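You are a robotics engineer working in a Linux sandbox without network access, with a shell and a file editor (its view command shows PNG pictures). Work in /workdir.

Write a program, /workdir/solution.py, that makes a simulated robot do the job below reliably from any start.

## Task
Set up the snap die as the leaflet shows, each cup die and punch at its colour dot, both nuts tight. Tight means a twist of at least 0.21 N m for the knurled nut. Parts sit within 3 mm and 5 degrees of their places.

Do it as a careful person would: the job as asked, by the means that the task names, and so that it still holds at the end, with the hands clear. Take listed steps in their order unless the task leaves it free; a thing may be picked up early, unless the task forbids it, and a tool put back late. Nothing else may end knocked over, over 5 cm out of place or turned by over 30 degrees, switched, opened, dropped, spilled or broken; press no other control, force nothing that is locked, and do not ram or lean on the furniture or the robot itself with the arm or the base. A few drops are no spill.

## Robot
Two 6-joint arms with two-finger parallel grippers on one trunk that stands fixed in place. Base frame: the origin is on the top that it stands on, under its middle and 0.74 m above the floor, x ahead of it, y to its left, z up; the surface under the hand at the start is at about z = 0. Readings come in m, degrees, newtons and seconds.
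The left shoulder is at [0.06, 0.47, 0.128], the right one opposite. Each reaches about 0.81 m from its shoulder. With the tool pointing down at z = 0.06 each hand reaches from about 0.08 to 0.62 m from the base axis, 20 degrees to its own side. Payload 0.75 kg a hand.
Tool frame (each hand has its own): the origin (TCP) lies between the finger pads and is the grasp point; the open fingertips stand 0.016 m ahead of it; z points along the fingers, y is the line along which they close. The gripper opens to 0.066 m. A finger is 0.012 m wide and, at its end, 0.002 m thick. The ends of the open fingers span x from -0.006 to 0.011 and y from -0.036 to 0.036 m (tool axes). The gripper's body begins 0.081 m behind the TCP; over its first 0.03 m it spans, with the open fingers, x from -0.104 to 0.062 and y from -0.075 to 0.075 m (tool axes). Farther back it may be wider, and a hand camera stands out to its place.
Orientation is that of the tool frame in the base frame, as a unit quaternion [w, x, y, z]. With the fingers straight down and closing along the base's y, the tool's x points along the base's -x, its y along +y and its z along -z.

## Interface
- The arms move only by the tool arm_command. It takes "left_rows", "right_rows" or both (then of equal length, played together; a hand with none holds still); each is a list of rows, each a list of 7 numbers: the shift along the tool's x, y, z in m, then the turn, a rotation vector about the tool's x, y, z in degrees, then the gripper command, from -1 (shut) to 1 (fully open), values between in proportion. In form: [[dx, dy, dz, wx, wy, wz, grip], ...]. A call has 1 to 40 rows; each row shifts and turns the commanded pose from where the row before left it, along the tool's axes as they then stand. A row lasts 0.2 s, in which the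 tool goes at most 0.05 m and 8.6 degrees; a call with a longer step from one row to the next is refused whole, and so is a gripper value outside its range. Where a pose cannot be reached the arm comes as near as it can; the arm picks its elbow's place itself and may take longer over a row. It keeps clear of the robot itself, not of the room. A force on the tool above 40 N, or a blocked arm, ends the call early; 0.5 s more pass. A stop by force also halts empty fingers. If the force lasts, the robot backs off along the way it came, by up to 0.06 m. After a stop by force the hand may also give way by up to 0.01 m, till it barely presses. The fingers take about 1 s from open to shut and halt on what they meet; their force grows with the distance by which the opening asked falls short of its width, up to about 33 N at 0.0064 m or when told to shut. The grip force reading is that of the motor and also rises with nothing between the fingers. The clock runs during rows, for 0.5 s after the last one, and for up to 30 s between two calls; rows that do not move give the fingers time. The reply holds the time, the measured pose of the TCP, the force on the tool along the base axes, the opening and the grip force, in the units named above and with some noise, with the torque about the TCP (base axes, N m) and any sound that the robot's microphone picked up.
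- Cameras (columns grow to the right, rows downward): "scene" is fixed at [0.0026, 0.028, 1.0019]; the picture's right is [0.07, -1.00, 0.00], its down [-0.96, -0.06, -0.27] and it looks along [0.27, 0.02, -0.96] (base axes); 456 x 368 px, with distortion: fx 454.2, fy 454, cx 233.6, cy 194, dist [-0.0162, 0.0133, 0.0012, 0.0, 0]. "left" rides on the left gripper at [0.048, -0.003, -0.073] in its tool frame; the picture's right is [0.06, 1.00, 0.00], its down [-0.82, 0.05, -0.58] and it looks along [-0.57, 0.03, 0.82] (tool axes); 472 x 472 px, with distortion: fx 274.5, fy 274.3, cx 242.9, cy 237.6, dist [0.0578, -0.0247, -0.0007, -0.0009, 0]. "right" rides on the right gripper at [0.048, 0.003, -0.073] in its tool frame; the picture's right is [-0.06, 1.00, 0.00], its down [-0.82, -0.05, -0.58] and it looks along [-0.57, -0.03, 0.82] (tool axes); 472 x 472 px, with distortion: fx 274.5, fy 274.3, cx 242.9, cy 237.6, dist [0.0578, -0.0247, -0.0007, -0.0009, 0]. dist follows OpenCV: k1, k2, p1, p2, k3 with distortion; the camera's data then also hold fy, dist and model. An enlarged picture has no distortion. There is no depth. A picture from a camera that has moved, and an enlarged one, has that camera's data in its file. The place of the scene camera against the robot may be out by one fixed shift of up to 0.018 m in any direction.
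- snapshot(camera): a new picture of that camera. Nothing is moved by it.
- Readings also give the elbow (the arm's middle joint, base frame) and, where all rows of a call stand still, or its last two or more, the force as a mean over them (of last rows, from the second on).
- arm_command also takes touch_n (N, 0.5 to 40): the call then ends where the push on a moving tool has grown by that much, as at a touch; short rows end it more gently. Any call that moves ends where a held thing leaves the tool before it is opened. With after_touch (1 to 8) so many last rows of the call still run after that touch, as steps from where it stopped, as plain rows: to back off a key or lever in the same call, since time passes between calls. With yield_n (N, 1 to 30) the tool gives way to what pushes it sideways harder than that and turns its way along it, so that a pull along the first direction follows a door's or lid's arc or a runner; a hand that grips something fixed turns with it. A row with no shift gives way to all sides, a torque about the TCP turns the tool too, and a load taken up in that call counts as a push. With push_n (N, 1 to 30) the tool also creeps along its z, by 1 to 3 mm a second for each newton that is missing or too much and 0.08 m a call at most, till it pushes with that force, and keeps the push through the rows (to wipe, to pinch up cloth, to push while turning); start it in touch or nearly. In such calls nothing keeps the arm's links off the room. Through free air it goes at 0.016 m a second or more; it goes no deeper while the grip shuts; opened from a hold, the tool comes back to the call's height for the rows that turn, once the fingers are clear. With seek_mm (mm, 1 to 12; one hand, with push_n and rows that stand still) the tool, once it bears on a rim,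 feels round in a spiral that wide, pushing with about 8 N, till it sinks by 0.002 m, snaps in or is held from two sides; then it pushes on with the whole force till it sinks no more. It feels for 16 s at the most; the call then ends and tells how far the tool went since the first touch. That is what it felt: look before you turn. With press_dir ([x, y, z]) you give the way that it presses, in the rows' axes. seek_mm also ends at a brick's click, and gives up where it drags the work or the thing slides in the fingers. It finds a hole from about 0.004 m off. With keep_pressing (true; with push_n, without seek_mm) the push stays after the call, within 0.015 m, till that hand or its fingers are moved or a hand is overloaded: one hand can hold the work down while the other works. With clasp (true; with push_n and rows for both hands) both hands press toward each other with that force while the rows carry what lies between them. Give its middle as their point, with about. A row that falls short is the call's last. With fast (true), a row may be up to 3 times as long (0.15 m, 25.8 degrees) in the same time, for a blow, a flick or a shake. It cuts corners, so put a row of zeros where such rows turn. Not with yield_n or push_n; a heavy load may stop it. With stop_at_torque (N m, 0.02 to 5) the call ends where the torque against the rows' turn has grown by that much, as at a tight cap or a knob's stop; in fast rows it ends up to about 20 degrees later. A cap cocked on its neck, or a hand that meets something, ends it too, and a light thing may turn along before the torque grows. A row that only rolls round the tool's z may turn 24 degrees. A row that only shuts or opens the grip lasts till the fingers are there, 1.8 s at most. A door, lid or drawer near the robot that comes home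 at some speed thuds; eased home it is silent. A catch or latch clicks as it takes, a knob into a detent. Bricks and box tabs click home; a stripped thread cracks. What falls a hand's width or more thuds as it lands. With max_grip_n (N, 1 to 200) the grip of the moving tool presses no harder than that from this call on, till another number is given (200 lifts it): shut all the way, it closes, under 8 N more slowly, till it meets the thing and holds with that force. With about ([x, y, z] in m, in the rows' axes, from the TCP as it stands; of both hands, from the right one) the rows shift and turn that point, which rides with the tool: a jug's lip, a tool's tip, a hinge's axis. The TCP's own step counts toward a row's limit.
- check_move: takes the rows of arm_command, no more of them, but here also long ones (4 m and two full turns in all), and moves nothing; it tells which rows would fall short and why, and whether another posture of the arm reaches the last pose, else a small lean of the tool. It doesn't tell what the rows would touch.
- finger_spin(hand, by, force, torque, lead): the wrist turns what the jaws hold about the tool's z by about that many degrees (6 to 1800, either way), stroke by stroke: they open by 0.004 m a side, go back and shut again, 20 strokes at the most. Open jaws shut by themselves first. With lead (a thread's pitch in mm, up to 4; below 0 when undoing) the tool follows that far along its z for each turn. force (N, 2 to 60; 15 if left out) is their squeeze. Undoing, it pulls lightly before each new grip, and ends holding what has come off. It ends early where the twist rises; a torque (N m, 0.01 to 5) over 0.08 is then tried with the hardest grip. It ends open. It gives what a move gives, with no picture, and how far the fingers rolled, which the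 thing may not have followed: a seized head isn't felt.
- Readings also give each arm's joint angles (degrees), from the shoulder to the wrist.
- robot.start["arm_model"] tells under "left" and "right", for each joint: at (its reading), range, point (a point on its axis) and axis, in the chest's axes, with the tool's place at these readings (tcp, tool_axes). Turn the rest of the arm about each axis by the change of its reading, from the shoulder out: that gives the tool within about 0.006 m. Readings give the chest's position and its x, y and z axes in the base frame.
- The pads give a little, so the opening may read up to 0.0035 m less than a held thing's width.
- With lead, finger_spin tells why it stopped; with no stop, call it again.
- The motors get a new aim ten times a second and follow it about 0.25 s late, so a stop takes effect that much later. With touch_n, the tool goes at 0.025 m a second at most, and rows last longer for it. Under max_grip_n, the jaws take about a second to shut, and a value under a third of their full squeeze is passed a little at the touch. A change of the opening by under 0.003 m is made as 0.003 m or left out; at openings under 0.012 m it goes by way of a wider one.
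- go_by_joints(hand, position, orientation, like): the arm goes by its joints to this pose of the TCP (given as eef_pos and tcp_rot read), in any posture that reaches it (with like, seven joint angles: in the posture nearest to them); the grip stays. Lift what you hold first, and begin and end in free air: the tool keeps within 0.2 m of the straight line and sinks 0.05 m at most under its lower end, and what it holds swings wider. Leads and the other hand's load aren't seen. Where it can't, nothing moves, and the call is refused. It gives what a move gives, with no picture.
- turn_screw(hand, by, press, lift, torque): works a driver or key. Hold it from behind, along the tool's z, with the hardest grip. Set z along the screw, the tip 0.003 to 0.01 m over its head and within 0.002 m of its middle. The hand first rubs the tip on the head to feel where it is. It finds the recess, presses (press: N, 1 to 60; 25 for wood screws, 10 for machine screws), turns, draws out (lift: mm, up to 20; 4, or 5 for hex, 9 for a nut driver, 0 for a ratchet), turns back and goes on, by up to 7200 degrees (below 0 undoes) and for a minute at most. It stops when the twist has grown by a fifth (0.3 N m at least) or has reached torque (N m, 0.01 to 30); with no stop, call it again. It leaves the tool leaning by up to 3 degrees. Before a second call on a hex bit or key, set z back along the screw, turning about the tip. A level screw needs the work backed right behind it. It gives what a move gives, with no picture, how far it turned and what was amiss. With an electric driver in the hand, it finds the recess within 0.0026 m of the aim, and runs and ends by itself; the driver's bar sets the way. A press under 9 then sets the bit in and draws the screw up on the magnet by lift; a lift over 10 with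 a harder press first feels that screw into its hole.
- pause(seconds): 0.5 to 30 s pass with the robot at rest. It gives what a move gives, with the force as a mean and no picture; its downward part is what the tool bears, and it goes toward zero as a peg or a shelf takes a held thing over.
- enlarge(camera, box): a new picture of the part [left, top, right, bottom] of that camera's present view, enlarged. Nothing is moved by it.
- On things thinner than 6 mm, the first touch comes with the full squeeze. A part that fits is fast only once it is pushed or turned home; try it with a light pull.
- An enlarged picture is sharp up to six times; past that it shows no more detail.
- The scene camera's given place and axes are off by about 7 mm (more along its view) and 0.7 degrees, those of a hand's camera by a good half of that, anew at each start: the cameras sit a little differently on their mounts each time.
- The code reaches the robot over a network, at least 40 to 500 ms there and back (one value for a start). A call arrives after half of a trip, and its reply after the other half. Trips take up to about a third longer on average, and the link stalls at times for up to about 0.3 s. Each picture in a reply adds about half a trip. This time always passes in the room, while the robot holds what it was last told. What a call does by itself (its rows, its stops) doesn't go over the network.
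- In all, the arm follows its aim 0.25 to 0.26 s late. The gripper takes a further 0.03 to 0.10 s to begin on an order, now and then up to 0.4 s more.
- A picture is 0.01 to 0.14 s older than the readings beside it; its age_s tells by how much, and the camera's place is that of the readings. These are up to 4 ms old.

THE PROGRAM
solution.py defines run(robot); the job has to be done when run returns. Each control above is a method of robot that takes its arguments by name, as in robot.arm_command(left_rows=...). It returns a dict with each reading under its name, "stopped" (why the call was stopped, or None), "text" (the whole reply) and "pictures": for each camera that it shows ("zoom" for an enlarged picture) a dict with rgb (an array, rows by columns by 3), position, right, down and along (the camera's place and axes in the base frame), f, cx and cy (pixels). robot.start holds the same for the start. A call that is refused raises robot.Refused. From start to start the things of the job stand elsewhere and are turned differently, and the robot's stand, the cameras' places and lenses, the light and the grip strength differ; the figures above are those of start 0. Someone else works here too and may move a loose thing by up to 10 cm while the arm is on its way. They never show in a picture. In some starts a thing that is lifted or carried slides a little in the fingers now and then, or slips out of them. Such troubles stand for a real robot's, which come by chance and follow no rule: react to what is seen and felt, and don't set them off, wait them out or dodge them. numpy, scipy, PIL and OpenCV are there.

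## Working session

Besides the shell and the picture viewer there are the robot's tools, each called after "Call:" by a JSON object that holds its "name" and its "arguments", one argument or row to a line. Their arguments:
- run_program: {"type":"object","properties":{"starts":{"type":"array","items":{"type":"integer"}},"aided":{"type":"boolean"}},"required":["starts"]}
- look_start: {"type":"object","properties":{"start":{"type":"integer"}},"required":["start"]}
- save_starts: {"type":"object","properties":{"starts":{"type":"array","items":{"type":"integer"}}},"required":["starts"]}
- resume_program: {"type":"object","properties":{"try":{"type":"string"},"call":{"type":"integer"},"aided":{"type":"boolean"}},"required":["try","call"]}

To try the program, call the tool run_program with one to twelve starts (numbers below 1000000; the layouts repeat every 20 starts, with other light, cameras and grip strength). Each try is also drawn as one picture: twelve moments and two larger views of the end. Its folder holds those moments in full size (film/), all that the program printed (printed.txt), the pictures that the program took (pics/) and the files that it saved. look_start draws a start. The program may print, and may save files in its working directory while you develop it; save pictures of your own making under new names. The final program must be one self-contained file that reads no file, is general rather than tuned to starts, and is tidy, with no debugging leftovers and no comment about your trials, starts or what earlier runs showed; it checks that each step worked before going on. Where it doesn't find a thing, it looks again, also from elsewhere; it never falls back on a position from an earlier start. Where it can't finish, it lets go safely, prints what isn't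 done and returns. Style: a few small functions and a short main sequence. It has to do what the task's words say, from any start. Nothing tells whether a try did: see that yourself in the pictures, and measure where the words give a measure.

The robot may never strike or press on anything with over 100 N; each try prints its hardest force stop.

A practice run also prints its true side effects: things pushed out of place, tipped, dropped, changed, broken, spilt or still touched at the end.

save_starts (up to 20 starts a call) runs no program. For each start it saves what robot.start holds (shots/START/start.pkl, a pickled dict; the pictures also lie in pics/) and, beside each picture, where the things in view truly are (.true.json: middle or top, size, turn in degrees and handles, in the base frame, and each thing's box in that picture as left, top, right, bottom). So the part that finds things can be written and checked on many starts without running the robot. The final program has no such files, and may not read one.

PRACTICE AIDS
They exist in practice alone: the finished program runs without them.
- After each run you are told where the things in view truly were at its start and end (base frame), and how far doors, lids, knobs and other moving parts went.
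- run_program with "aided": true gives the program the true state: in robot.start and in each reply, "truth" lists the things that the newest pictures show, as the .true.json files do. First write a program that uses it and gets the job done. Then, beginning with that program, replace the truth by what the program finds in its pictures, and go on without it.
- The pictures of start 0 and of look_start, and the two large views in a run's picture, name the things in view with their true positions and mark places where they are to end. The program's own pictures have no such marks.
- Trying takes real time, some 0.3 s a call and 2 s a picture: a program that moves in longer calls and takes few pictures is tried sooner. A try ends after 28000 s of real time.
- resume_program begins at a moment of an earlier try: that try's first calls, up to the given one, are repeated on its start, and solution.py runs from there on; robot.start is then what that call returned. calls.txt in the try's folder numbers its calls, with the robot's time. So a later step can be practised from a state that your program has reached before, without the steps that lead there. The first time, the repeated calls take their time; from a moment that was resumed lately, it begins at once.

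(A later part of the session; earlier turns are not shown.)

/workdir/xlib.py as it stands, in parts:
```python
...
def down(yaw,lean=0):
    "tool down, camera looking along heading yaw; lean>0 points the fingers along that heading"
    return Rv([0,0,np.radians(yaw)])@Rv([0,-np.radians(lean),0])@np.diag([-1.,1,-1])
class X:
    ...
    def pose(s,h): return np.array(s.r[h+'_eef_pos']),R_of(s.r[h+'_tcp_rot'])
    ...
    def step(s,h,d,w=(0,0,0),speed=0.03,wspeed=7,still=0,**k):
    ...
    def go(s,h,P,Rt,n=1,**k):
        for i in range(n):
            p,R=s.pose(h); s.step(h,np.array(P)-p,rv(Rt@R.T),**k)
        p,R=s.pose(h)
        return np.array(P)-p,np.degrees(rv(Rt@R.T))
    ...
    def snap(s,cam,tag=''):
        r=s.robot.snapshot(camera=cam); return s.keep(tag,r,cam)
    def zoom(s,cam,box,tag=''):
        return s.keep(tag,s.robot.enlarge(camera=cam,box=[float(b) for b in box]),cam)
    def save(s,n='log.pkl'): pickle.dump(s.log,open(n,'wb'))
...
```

View /workdir/v/a.png

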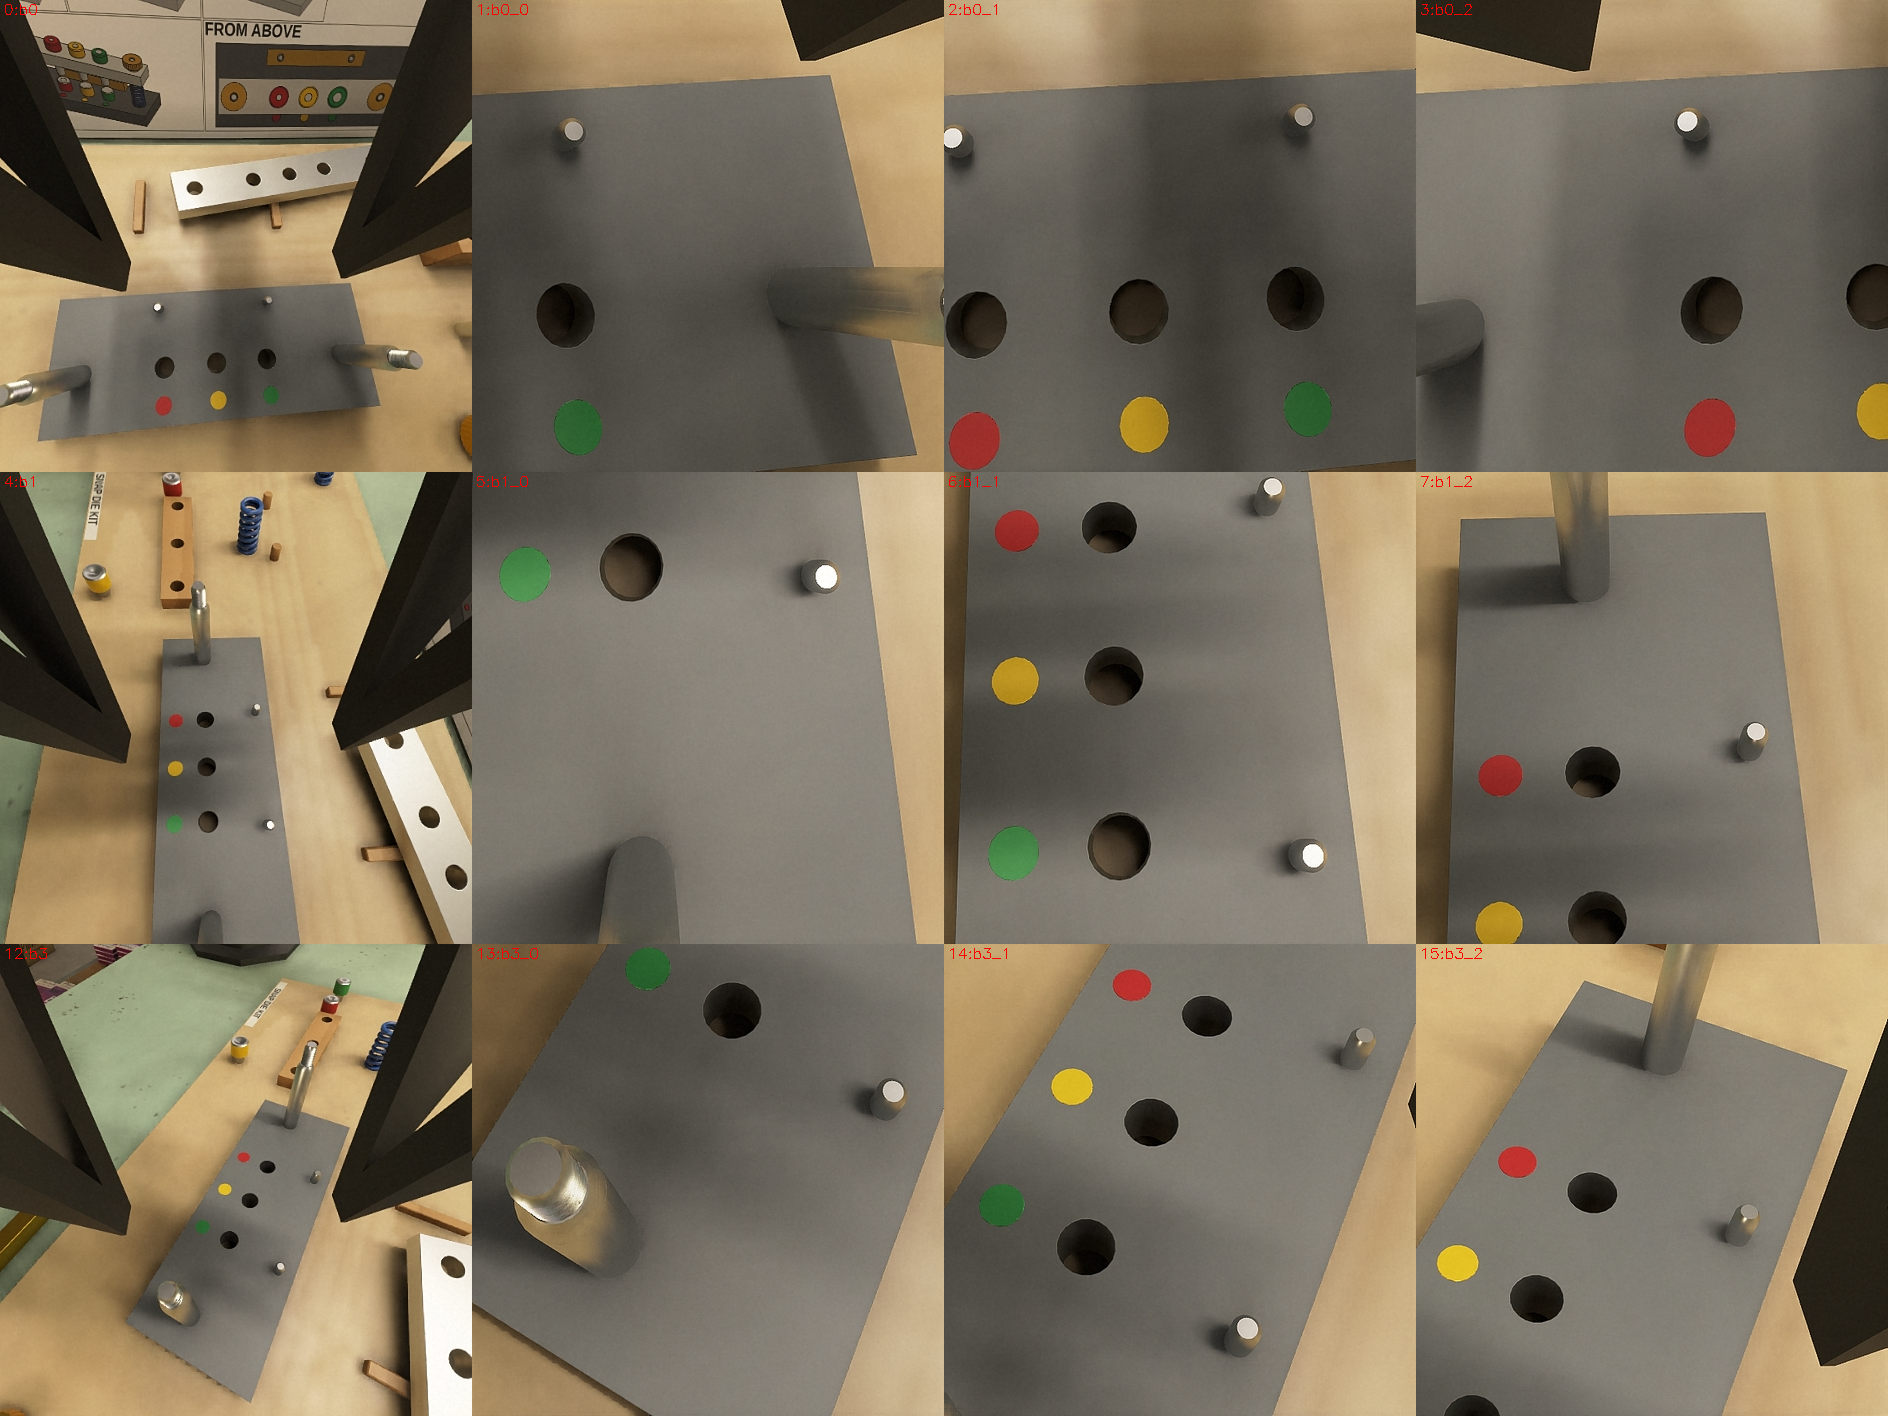

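View /workdir/v/b.png

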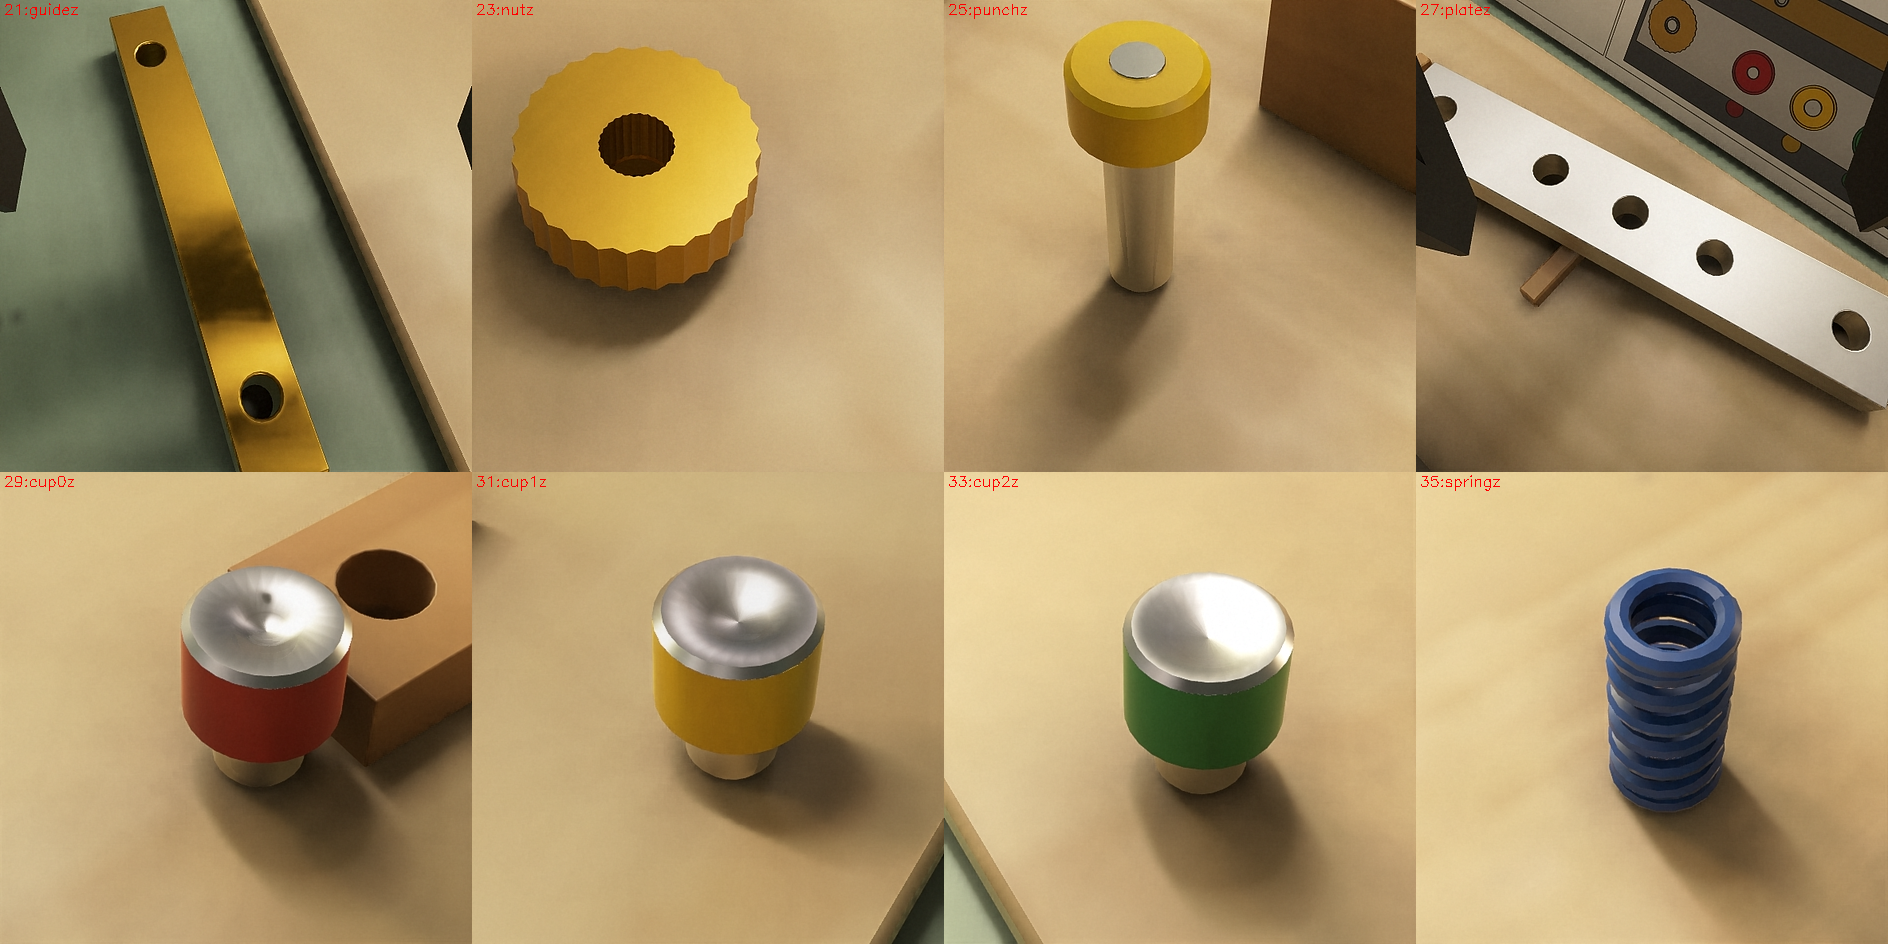

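```bash
cd /workdir; cat > efit.py <<'E'
import numpy as np, cv2
from scipy.spatial.transform import Rotation as Rot
from scipy.optimize import least_squares
def Rv(v): return Rot.from_rotvec(v).as_matrix()
def rv(R): return Rot.from_matrix(R).as_rotvec()
def T_of(R,p):
    T=np.eye(4); T[:3,:3]=R; T[:3,3]=p; return T
def camT(pic):
    R=np.array([pic['right'],pic['down'],pic['along']],float).T
    u,_,v=np.linalg.svd(R); return T_of(u@v,pic['position'])
def expT(x): return T_of(Rv(x[3:6]),x[:3])
def inv(T): return T_of(T[:3,:3].T,-T[:3,:3].T@T[:3,3])
def app(T,P): return P@T[:3,:3].T+T[:3,3]
def pix(pic,Pc):
    x=Pc[...,0]/Pc[...,2]; y=Pc[...,1]/Pc[...,2]
    if 'dist' in pic:
        k1,k2,p1,p2,k3=pic['dist']; r=x*x+y*y; g=1+k1*r+k2*r*r+k3*r**3
        x,y=x*g+2*p1*x*y+p2*(r+2*x*x),y*g+p1*(r+2*y*y)+2*p2*x*y
    return np.stack([pic['cx']+pic['f']*x,pic['cy']+pic.get('fy',pic['f'])*y],-1)
def circle(c,r,n=24,a0=0,a1=2*np.pi):
    a=a0+(a1-a0)*(np.arange(n)+.5)/n
    return np.array(c)+r*np.c_[np.cos(a),np.sin(a),0*a],np.c_[-np.sin(a),np.cos(a),0*a]
def seg(a,b,n):
    a,b=np.array(a,float),np.array(b,float); t=((np.arange(n)+.5)/n)[:,None]
    return a+t*(b-a),np.tile((b-a)/np.linalg.norm(b-a),(n,1))
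def sil(c,r,z0,z1,eye,n):
    d=eye[:2]-np.array(c[:2]); a=np.arctan2(d[1],d[0]); b=np.arccos(min(1,r/np.linalg.norm(d)))
    o=[seg([c[0]+r*np.cos(a+s*b),c[1]+r*np.sin(a+s*b),z0],[c[0]+r*np.cos(a+s*b),c[1]+r*np.sin(a+s*b),z1],n) for s in(1,-1)]
    return cat(o)
def arc(c,r,eye,n,near=True,f=1):
    d=eye[:2]-np.array(c[:2]); a=np.arctan2(d[1],d[0]); b=np.arccos(min(1,r/np.linalg.norm(d)))
    if not near: a+=np.pi; b=np.pi-b
    return circle(c,r,n,a-b*f,a+b*f)
def cat(o): return np.vstack([x[0] for x in o]),np.vstack([x[1] for x in o])
def search(pic,u,nrm,R):
    im=pic.setdefault('_f',cv2.GaussianBlur(np.log(pic['rgb'].astype(np.float32)+25),(0,0),0.8))
    s=np.arange(-R-1,R+1.01,0.5); tg=nrm[:,::-1]*[1,-1]; pr=0
    for k in(-1,0,1):
        q=(u[:,None]+s[None,:,None]*nrm[:,None]+k*tg[:,None]).astype(np.float32)
        pr=pr+cv2.remap(im,q[...,0],q[...,1],cv2.INTER_LINEAR,borderMode=cv2.BORDER_REPLICATE)/3
    g=np.linalg.norm(pr[:,2:]-pr[:,:-2],axis=2); s=s[1:-1]
    pk=(g[:,1:-1]>=g[:,2:])&(g[:,1:-1]>=g[:,:-2])
    sc=np.where(pk,g[:,1:-1]*np.exp(-.5*(s[1:-1]/(R*.8))**2),0); i=sc.argmax(1)+1; k=np.arange(len(u))
    a,b,c=g[k,i-1],g[k,i],g[k,i+1]
    off=s[i]+.5*.5*(a-c)/np.minimum(a-2*b+c,-1e-9)
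    h,w=im.shape[:2]; ok=(u[:,0]>3)&(u[:,0]<w-4)&(u[:,1]>3)&(u[:,1]<h-4)&(sc.max(1)>0.025)
    return off,ok
def fit(pics,model,x0,Rs=(12,8,5,3,2,2),prior=None):
    "model(x,i) -> points,tangents in the camera frame of picture i"
    x=np.array(x0,float)
    for R in Rs:
        obs=[]
        for i,p in enumerate(pics):
            P,t=model(x,i); u=pix(p,P); d=pix(p,P+1e-5*t)-u; d/=np.linalg.norm(d,axis=1)[:,None]; n=d[:,::-1]*[1,-1]
            off,ok=search(p,u,n,R); obs.append((u+off[:,None]*n,n,ok&(P[:,2]>0.01)))
        def res(x):
            r=[(((pix(p,model(x,i)[0])-o[0])*o[1]).sum(1))[o[2]] for i,(p,o) in enumerate(zip(pics,obs))]
            return np.concatenate(r+([prior(x)] if prior else []))
        s=least_squares(res,x,loss='cauchy',f_scale=max(.4,R/5),x_scale='jac',max_nfev=12); x=s.x
    return x,s
def draw(pic,P,sc=2,col=(0,0,255)):
    im=cv2.resize(pic['rgb'][...,::-1],None,fx=sc,fy=sc,interpolation=cv2.INTER_CUBIC)
    for u in pix(pic,P):
        if np.all(np.abs(u)<5000): cv2.circle(im,tuple(np.round(((u+.5)*sc-.5)*16).astype(int)),14,col,-1,cv2.LINE_AA,4)
    return im
E
cat > g1.py <<'E'
from efit import *
import pickle
np.set_printoptions(precision=2,suppress=True,linewidth=150)
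L=pickle.load(open('runs/005_start5/log.pkl','rb'))
# manual points (flipped picture coords) in views 0,4,12
def unflip(u,ox=0,oy=0): return 471-(np.array(u,float)-[ox,oy])
p=L[0]['pic']
K=lambda p:np.array([[p['f'],0,p['cx']],[0,p['fy'],p['cy']],[0,0,1]])
ok,r,t=cv2.solvePnP(np.array([[.04,.105,0],[.04,-.105,0],[-.04,-.105,0],[-.04,.105,0]]),unflip([[61,299],[350,284],[380,405],[38,440]]),K(p),p['dist'],flags=cv2.SOLVEPNP_IPPE)
T=inv(T_of(Rv(r.ravel()),t.ravel())); print(T[:3,3]*1000+[315,-45,0],camT(p)[:3,3]*1000,np.degrees(rv(T[:3,:3]@camT(p)[:3,:3].T)))
for n,u in dict(h0=[164,367],h1=[216,362],h2=[266,358],d0=[163,405],d1=[218,400],d2=[270,395],pin=[158,310],post=[80,376],post2=[342,353],he=[174,367],de=[172,405]).items():
    v=cv2.undistortPoints(unflip(u)[None,None],K(p),p['dist']).ravel(); d=T[:3,:3]@[*v,1]; print(n,(T[:3,3]-d*T[2,3]/d[2])*1000)
E
python3 g1.py
```

```text
[341.21 -52.45 202.36] [319.  -40.7 250.9] [-0.23  4.5  -0.58]
h0 [-7.38 31.75  0.  ]
h1 [-6.95 -2.7   0.  ]
h2 [ -6.77 -36.47   0.  ]
d0 [-29.12  32.25   0.  ]
d1 [-29.05  -2.84   0.  ]
d2 [-28.58 -36.7    0.  ]
pin [29.   36.07  0.  ]
post [-8.25 85.36  0.  ]
post2 [ -6.73 -88.32   0.  ]
he [-7.89 25.2   0.  ]
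de [-29.58  26.57   0.  ]
```

```bash
cd /workdir; cat > g2.py <<'E'
from efit import *
import pickle
np.set_printoptions(precision=2,suppress=True,linewidth=150)
L=pickle.load(open('runs/005_start5/log.pkl','rb'))
names='hx hp hr dx dr px py pr ph ptr qy qr qh qtr qth'.split()
D0=np.array([-7,34,6.5,-29,5.5,29,35,3,12,2,80,6,62,3,76])
def bol(D,eye,full=True):
    d=dict(zip(names,D/1000)); o=[]
    c=[[.04,.105,0],[.04,-.105,0],[-.04,-.105,0],[-.04,.105,0]]
    for i in range(4):
        nrm=np.array(c[i])+c[(i+1)%4]
        o.append(seg(c[i],c[(i+1)%4],30))
    for k in(-1,0,1): o+=[circle([d['hx'],k*d['hp'],0],d['hr']),circle([d['dx'],k*d['hp'],0],d['dr'])]
    if full:
      for k in(-1,1):
        o+=[circle([d['px'],k*d['py'],d['ph']],d['ptr'],12),arc([d['px'],k*d['py'],0],d['pr'],eye,8),sil([d['px'],k*d['py']],d['pr'],0,.007,eye,4)]
        o+=[sil([d['hx'],k*d['qy']],d['qr'],0,.055,eye,15),arc([d['hx'],k*d['qy'],0],d['qr'],eye,10),circle([d['hx'],k*d['qy'],d['qth']],d['qtr'],12)]
    return cat(o)
K=lambda p:np.array([[p['f'],0,p['cx']],[0,p['fy'],p['cy']],[0,0,1]])
def unflip(u,oy=0): return 471-(np.array(u,float)-[0,oy])
man={0:([[.04,.105,0],[.04,-.105,0],[-.04,-.105,0],[-.04,.105,0]],unflip([[61,299],[350,284],[380,405],[38,440]])),
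 4:([[.04,.105,0],[-.04,.105,0],[-.029,.034,0],[-.029,-.034,0],[-.007,-.034,0],[-.007,.034,0]],unflip([[260,637],[163,639],[175,720],[174,823],[208,821],[205,719]],472)),
 12:([[.04,.105,0],[.04,-.105,0],[-.04,-.105,0],[-.04,.105,0]],unflip([[350,1127],[251,1401],[127,1322],[264,1100]],944))}
Ts={}
for i,(P,u) in man.items():
    p=L[i]['pic']; ok,r,t=cv2.solvePnP(np.array(P),u,K(p),p['dist'],flags=cv2.SOLVEPNP_IPPE); Ts[i]=T_of(Rv(r.ravel()),t.ravel())
W=T_of(np.eye(3),[.315,-.045,.029])
for i,j in((8,4),(16,4)):
    E=Ts[j]@inv(W)@camT(L[j]['pic'])  # true cam <- read cam
    Ts[i]=E@inv(camT(L[i]['pic']))@W
for i in Ts:
    def m(x,k):
        T=expT(x)@Ts[i]; P,t=bol(D0,inv(T)[:3,3],False); return app(T,P),t@T[:3,:3].T
    x,s=fit([L[i]['pic']],m,np.zeros(6),Rs=(20,12,12,8,5,3,2)); Ts[i]=expT(x)@Ts[i]; print(i,np.median(abs(s.fun)))
idx=sorted(Ts); pics=[L[i+k]['pic'] for i in idx for k in range(4)]
def Tk(x,k):
    i=idx[k//4]; return inv(camT(pics[k]))@camT(L[i]['pic'])@expT(x[k//4*6:k//4*6+6])@Ts[i]
def m(x,k):
    T=Tk(x,k); P,t=bol(x[30:],inv(T)[:3,3]); return app(T,P),t@T[:3,:3].T
x,s=fit(pics,m,np.r_[np.zeros(30),D0],Rs=(14,10,6,4,3,2),prior=lambda x:(x[30:]-D0)*.01)
print(dict(zip(names,x[30:].round(2).tolist())),np.median(abs(s.fun)))
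for k,i in enumerate(idx):
    T=W@inv(Tk(x,4*k)); C=camT(L[i]['pic']); print(i,(T[:3,3]-C[:3,3])*1000,np.degrees(rv(T[:3,:3]@C[:3,:3].T)),'in cam',np.degrees(rv(C[:3,:3].T@T[:3,:3])),L[i]['read']['right_joint angles'])
pickle.dump({i:Tk(x,4*k) for k,i in enumerate(idx)},open('T5.pkl','wb'))
ims=[draw(pics[k],m(x,k)[0],1.3) for k in(4,7,8,12,13,16)]
cv2.imwrite('v/a.png',np.vstack([np.hstack(ims[:3]),np.hstack(ims[3:])]))
E
time python3 g2.py
```

```text
0 0.4639501321299666
4 0.3986850702745667
12 0.3826835226733293
8 0.43088426287591025
16 0.41631658206458066
{'hx': -7.99, 'hp': 34.05, 'hr': 6.28, 'dx': -29.06, 'dr': 5.01, 'px': 28.21, 'py': 36.37, 'pr': 1.35, 'ph': 10.24, 'ptr': -0.0, 'qy': 85.11, 'qr': 6.0, 'qh': 62.0, 'qtr': 3.81, 'qth': 73.4} 0.22783780859209407
0 [  0.44   2.38 -18.27] [-3.43 -1.36 -0.71] in cam [-1.54 -3.4  -0.45] [51.6, 43.3, 0.0, 36.4, 12.5, 109.6, 54.8]
4 [ -1.11   1.05 -13.09] [-2.67 -1.98 -0.73] in cam [ 2.57 -2.21 -0.25] [61.1, 36.3, 0.0, 51.3, -5.1, 101.3, -30.0]
8 [  1.68   2.5  -14.44] [-2.75 -1.62 -0.25] in cam [ 1.39 -2.49 -1.45] [57.0, 22.6, 0.0, 73.1, 0.2, 84.0, -2.8]
12 [ -1.46   1.22 -13.13] [-2.75 -1.49 -0.14] in cam [ 3.13 -0.15  0.07] [55.7, 19.3, 0.0, 78.7, 0.1, 81.9, -64.7]
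16 [-49.77  38.77 -35.93] [ -9.8  -14.73  -6.78] in cam [-11.41 -14.93  -2.38] [63.3, 19.2, 0.0, 78.3, -0.1, 82.1, 43.6]
real	0m38.893s
user	0m44.413s
sys	0m0.115s
```

View /workdir/v/a.png

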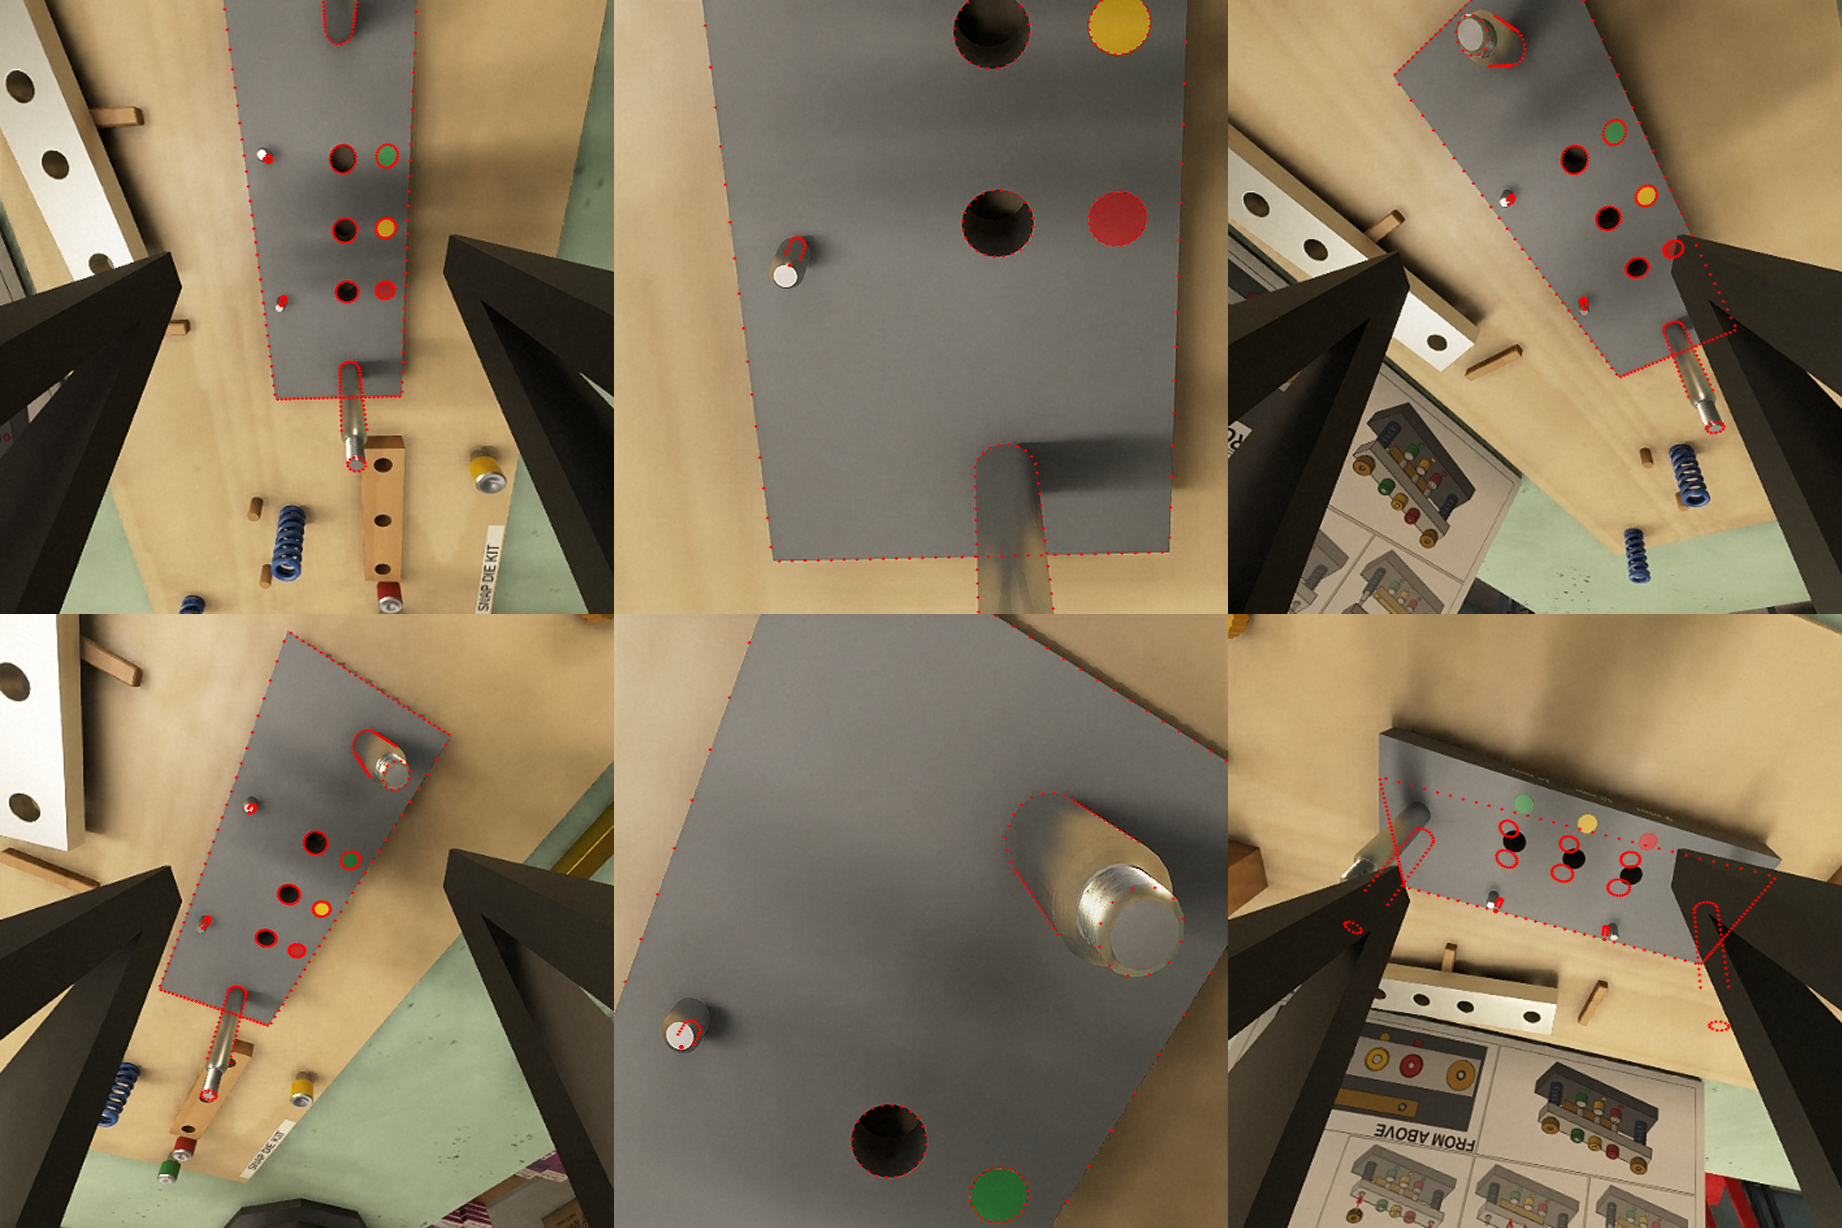

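Call:
{"name": "save_starts", "arguments": {
  "starts": [20,21,22,23,24,25,26,27,28,29,30,31,32,33,34,35,36,37,38,39]
}}

```text
shots/20: start.pkl, pics/000_scene.true.json, pics/000_right.true.json, pics/000_left.true.json
shots/21: start.pkl, pics/000_scene.true.json, pics/000_right.true.json, pics/000_left.true.json
shots/22: start.pkl, pics/000_scene.true.json, pics/000_right.true.json, pics/000_left.true.json
shots/23: start.pkl, pics/000_scene.true.json, pics/000_right.true.json, pics/000_left.true.json
shots/24: start.pkl, pics/000_scene.true.json, pics/000_right.true.json, pics/000_left.true.json
shots/25: start.pkl, pics/000_scene.true.json, pics/000_right.true.json, pics/000_left.true.json
shots/26: start.pkl, pics/000_scene.true.json, pics/000_right.true.json, pics/000_left.true.json
shots/27: start.pkl, pics/000_scene.true.json, pics/000_right.true.json, pics/000_left.true.json
shots/28: start.pkl, pics/000_scene.true.json, pics/000_right.true.json, pics/000_left.true.json
shots/29: start.pkl, pics/000_scene.true.json, pics/000_right.true.json, pics/000_left.true.json
shots/30: start.pkl, pics/000_scene.true.json, pics/000_right.true.json, pics/000_left.true.json
shots/31: start.pkl, pics/000_scene.true.json, pics/000_right.true.json, pics/000_left.true.json
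shots/32: start.pkl, pics/000_scene.true.json, pics/000_right.true.json, pics/000_left.true.json
shots/33: start.pkl, pics/000_scene.true.json, pics/000_right.true.json, pics/000_left.true.json
shots/34: start.pkl, pics/000_scene.true.json, pics/000_right.true.json, pics/000_left.true.json
shots/35: start.pkl, pics/000_scene.true.json, pics/000_right.true.json, pics/000_left.true.json
shots/36: start.pkl, pics/000_scene.true.json, pics/000_right.true.json, pics/000_left.true.json
shots/37: start.pkl, pics/000_scene.true.json, pics/000_right.true.json, pics/000_left.true.json
shots/38: start.pkl, pics/000_scene.true.json, pics/000_right.true.json, pics/000_left.true.json
shots/39: start.pkl, pics/000_scene.true.json, pics/000_right.true.json, pics/000_left.true.json
```

```bash
cd /workdir; python3 - <<'E'
import json,pickle,numpy as np,cv2
def things(s):
    o={}
    for c in('scene','left','right'):
        for t in json.load(open(f'/workdir/shots/{s}/pics/000_{c}.true.json'))['things']:
            o[(t['name'],tuple(t['centre']))]=t
    return o
for s in range(20):
    a,b=things(s),things(s+20)
    d=pickle.load(open(f'shots/{s+20}/start.pkl','rb')); p=d['pictures']['scene']
    print(s,len(a),len(b),len(set(a)&set(b)),p['position'],p['f'],d['pictures']['left']['f'],d['pictures']['left']['rgb'].shape,[ (k[0][:5],k[1],t['tilt']) for k,t in a.items() if k[0] in('cup die','snap punch','die spring','knurled nut') and (t['tilt']>0 or t['foot_top_z'][0]!=0.009)])
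import matplotlib
E
```

```text
0 15 15 15 [0.0889 0.0655 1.0204] 395.1 274.5 (472, 472, 3) []
1 15 14 14 [0.0925 0.0701 1.0218] 405.1 274.5 (472, 472, 3) []
2 15 15 15 [ 0.1124 -0.1062  1.0233] 443.7 274.5 (472, 472, 3) [('cup d', (0.169, 0.245, 0.013), 0), ('snap ', (0.362, -0.246, 0.035), 5)]
3 13 14 12 [-0.0047 -0.105   1.0503] 447.8 274.5 (472, 472, 3) []
4 14 15 14 [-0.1015 -0.1068  1.317 ] 503.4 274.5 (472, 472, 3) [('cup d', (0.166, 0.118, 0.013), 0)]
5 15 15 15 [ 0.0255 -0.1057  1.0054] 415.3 274.5 (472, 472, 3) []
6 15 14 14 [-0.0268  0.3191  1.2764] 503.4 274.5 (472, 472, 3) [('cup d', (0.285, 0.18, 0.024), 0), ('cup d', (0.175, 0.165, 0.013), 0)]
7 14 15 14 [-0.0979 -0.072   0.9338] 503.4 274.5 (472, 472, 3) [('cup d', (0.172, 0.197, 0.013), 0)]
8 14 15 13 [ 0.0217 -0.0493  1.01  ] 428.9 274.5 (472, 472, 3) [('cup d', (0.178, 0.252, 0.013), 0), ('cup d', (0.146, 0.168, 0.013), 180)]
9 14 15 14 [-0.046   0.0336  0.9496] 446.9 274.5 (472, 472, 3) [('cup d', (0.262, 0.145, 0.022), 9)]
10 15 15 15 [-0.2311  0.4386  0.7549] 475.7 274.5 (472, 472, 3) [('cup d', (0.175, 0.226, 0.013), 0)]
11 14 15 14 [ 0.0074 -0.1387  1.0056] 417.6 274.5 (472, 472, 3) [('cup d', (0.168, 0.185, 0.013), 0), ('snap ', (0.364, -0.32, 0.036), 1), ('knurl', (0.175, -0.241, 0.011), 38)]
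12 15 15 15 [ 0.1145 -0.6128  0.7496] 411.6 274.5 (472, 472, 3) []
13 15 15 15 [-0.0206 -0.108   0.9873] 429.0 274.5 (472, 472, 3) [('cup d', (0.178, 0.185, 0.013), 0)]
14 15 15 15 [-0.0182 -0.1011  1.324 ] 503.4 274.5 (472, 472, 3) [('cup d', (0.141, 0.104, 0.013), 180)]
15 15 15 15 [-0.0806 -0.1006  1.2871] 503.4 274.5 (472, 472, 3) [('cup d', (0.285, 0.18, 0.024), 0)]
16 15 15 15 [-0.0996 -0.303   1.2868] 503.4 274.5 (472, 472, 3) []
17 15 15 15 [-0.1096  0.2703  1.3246] 503.4 274.5 (472, 472, 3) [('cup d', (0.158, 0.116, 0.013), 0)]
18 15 15 15 [0.0394 0.0277 0.9999] 389.2 274.5 (472, 472, 3) [('cup d', (0.175, 0.18, 0.013), 0), ('knurl', (0.158, -0.241, 0.007), 0)]
19 15 15 15 [-0.0074  0.0805  0.9677] 420.3 274.5 (472, 472, 3) [('cup d', (0.175, 0.097, 0.013), 0)]Traceback (most recent call last):
  File "<stdin>", line 12, in <module>
ModuleNotFoundError: No module named 'matplotlib'
```

```bash
cd /workdir; python3 - <<'E'
import pickle,numpy as np,cv2
ims=[]
for s,h in [(2,'left'),(3,'left'),(6,'left'),(8,'left'),(9,'left'),(14,'left'),(21,'left'),(27,'left'),(2,'right'),(3,'right'),(8,'right'),(11,'right'),(15,'right'),(26,'right'),(33,'right'),(38,'right')]:
    d=pickle.load(open(f'shots/{s}/start.pkl','rb'))
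    im=d['pictures'][h]['rgb'][::-1,::-1,::-1][130:].copy(); cv2.putText(im,f'{s}{h}',(5,20),0,0.6,(0,0,255),2); ims.append(im)
cv2.imwrite('v/a.png',np.vstack([np.hstack(ims[i:i+4]) for i in range(0,16,4)]))
E
```

```text
(no output)
```

View /workdir/v/a.png

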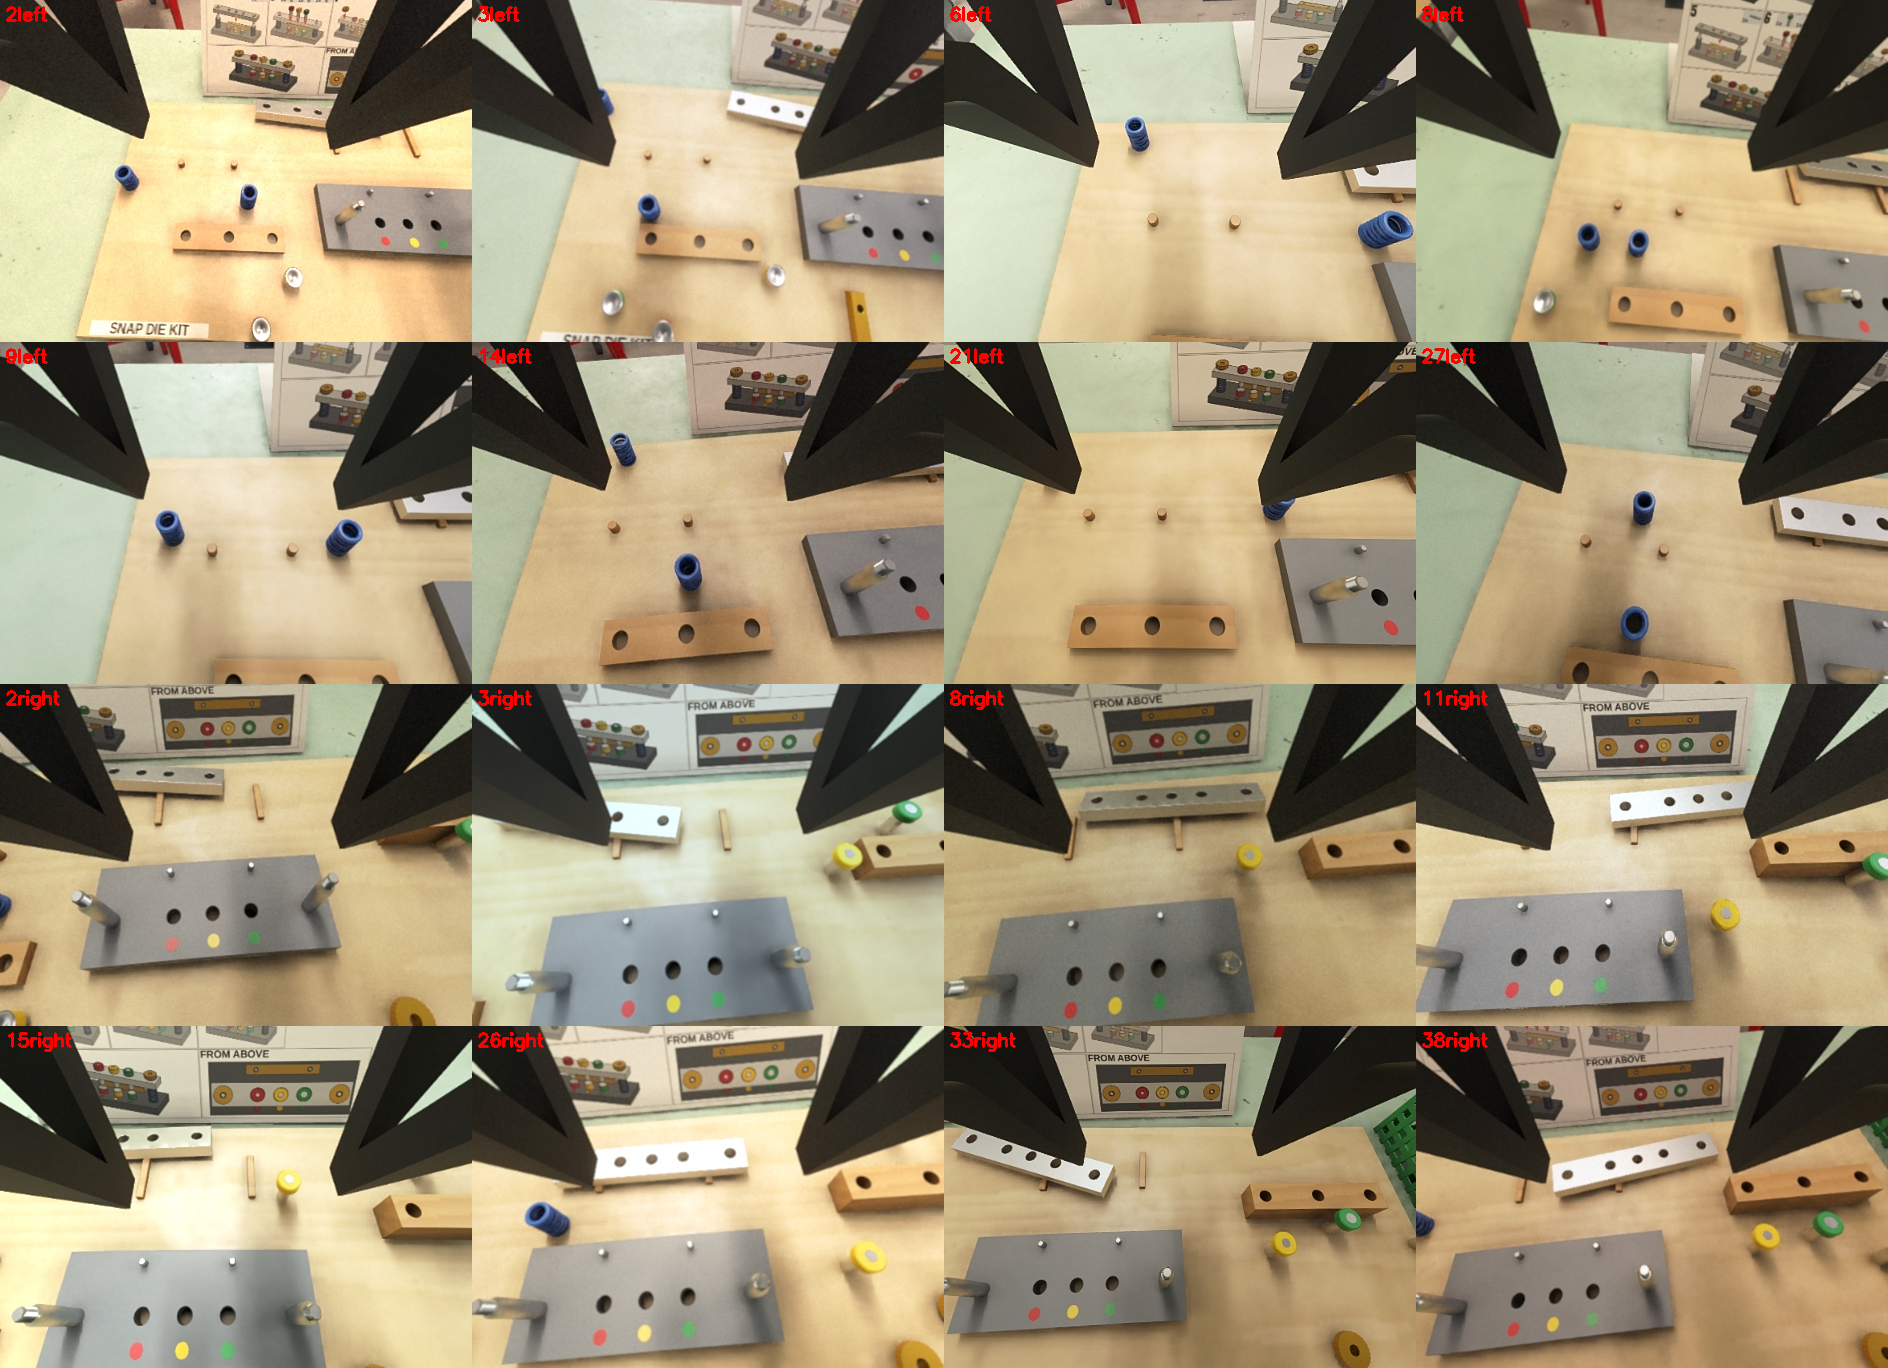

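```bash
cd /workdir; cat >> xlib.py <<'E'
SH={'left':np.array([0.06,0.47,0.128]),'right':np.array([0.06,-0.47,0.128])}
def ik(h,p,R):
    w=np.array(p)-0.2*R[:,2]-SH[h]; hd=np.arctan2(w[1],w[0]); r=np.hypot(w[0],w[1]); D=np.linalg.norm(w); a,b=0.30594,0.3
    if D>a+b-0.002: return None
    el=np.arccos((D*D-a*a-b*b)/(2*a*b)); up=np.arctan2(r,w[2])-np.arctan2(b*np.sin(el),a+b*np.cos(el))
    F=Rv([0,0,hd])@Rv([0,up+el,0]); M=F.T@R
    q=np.degrees([hd,up-0.1974,el+0.1974,np.arctan2(M[1,2],M[0,2]),np.arccos(M[2,2]),np.arctan2(M[2,1],-M[2,0])])
    return q
def ok(h,p,R):
    q=ik(h,p,R)
    return q is not None and q[4]<122 and q[4]>20 and abs(q[5])<165 and q[1]<67 and q[2]>25 and abs(q[3])<100
E
cat > e3.py <<'E'
def run(robot):
    x=X(robot); np.set_printoptions(precision=2,suppress=True)
    T=robot.start['truth']; T=T['things'] if isinstance(T,dict) else T
    B=[np.array(t['centre']) for t in T if t['name']=='die bolster'][0]; B[2]=0.031
    x.log.append(dict(tag='model',model=robot.start['arm_model'],B=B))
    rng=np.random.default_rng(int(robot.start['pictures']['scene']['f']*10))
    park={'left':[0.3,0.42,0.25],'right':[0.3,-0.42,0.25]}
    t0=time.time()
    x.go('left',park['left'],down(0))
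    for h in('right','left'):
        sg=1 if h=='left' else -1; n=0
        while n<12:
            P=np.array([rng.uniform(.15,.42),B[1]+sg*rng.uniform(-.08,.3 if n%2 else 0.08),rng.uniform(.16,.22)])
            d=B-P; yaw=np.degrees(np.arctan2(d[1],d[0]))+rng.uniform(-25,25); 
            if np.hypot(d[0],d[1])<0.06: yaw=-sg*rng.uniform(20,130)
            lean=rng.uniform(-15,25); R=Rv(rng.normal(0,.07,3))@down(yaw,lean)
            if not ok(h,P,R) or abs(ik(h,P,R)[5])>100: continue
            c=P+R@[.048,0,-.073]; C=R@np.array([[0,1,0],[-.82,0,-.57],[-.57,0,.82]]).T
            v=(B+np.array([[.04,.1,0],[-.04,.1,0],[.04,-.1,0],[-.04,-.1,0],[0,0,0]])-c)@C; u=v[:,:2]/v[:,2:]
            if (abs(u).max(1)<.8).sum()<3 or u[4,1]>0.1 or abs(u[4]).max()>.6: continue
            n+=1; x.go(h,P,R,still=3)
            pic=x.snap(h,'cal')
            if n==1: print(ik(h,*x.pose(h)),x.r[h+'_joint angles'])
        x.go(h,park[h],down(0))
    print('real',time.time()-t0)
    if abs(robot.start['pictures']['scene']['position'][0]+0.0865)<1e-3:
        x.go('right',[0.25,-0.17,0.2],down(75,50),2)
        for yaw,g in((-15,1),(-105,1),(-105,-0.4),(75,-0.4)):
            x.grip['left']=g; x.go('left',[0.31,0.15,0.19],down(yaw),2,still=3); x.snap('right','grip'); x.zoom('right',[136,136,336,336],'gripz'); x.snap('left','own')
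        x.grip['left']=-1; x.step('left',[0,0,0],still=8); x.zoom('right',[136,136,336,336],'gripz'); x.snap('left','own')
    x.save()
E
cat xlib.py e3.py > solution.py
```

```text
(no output)
```

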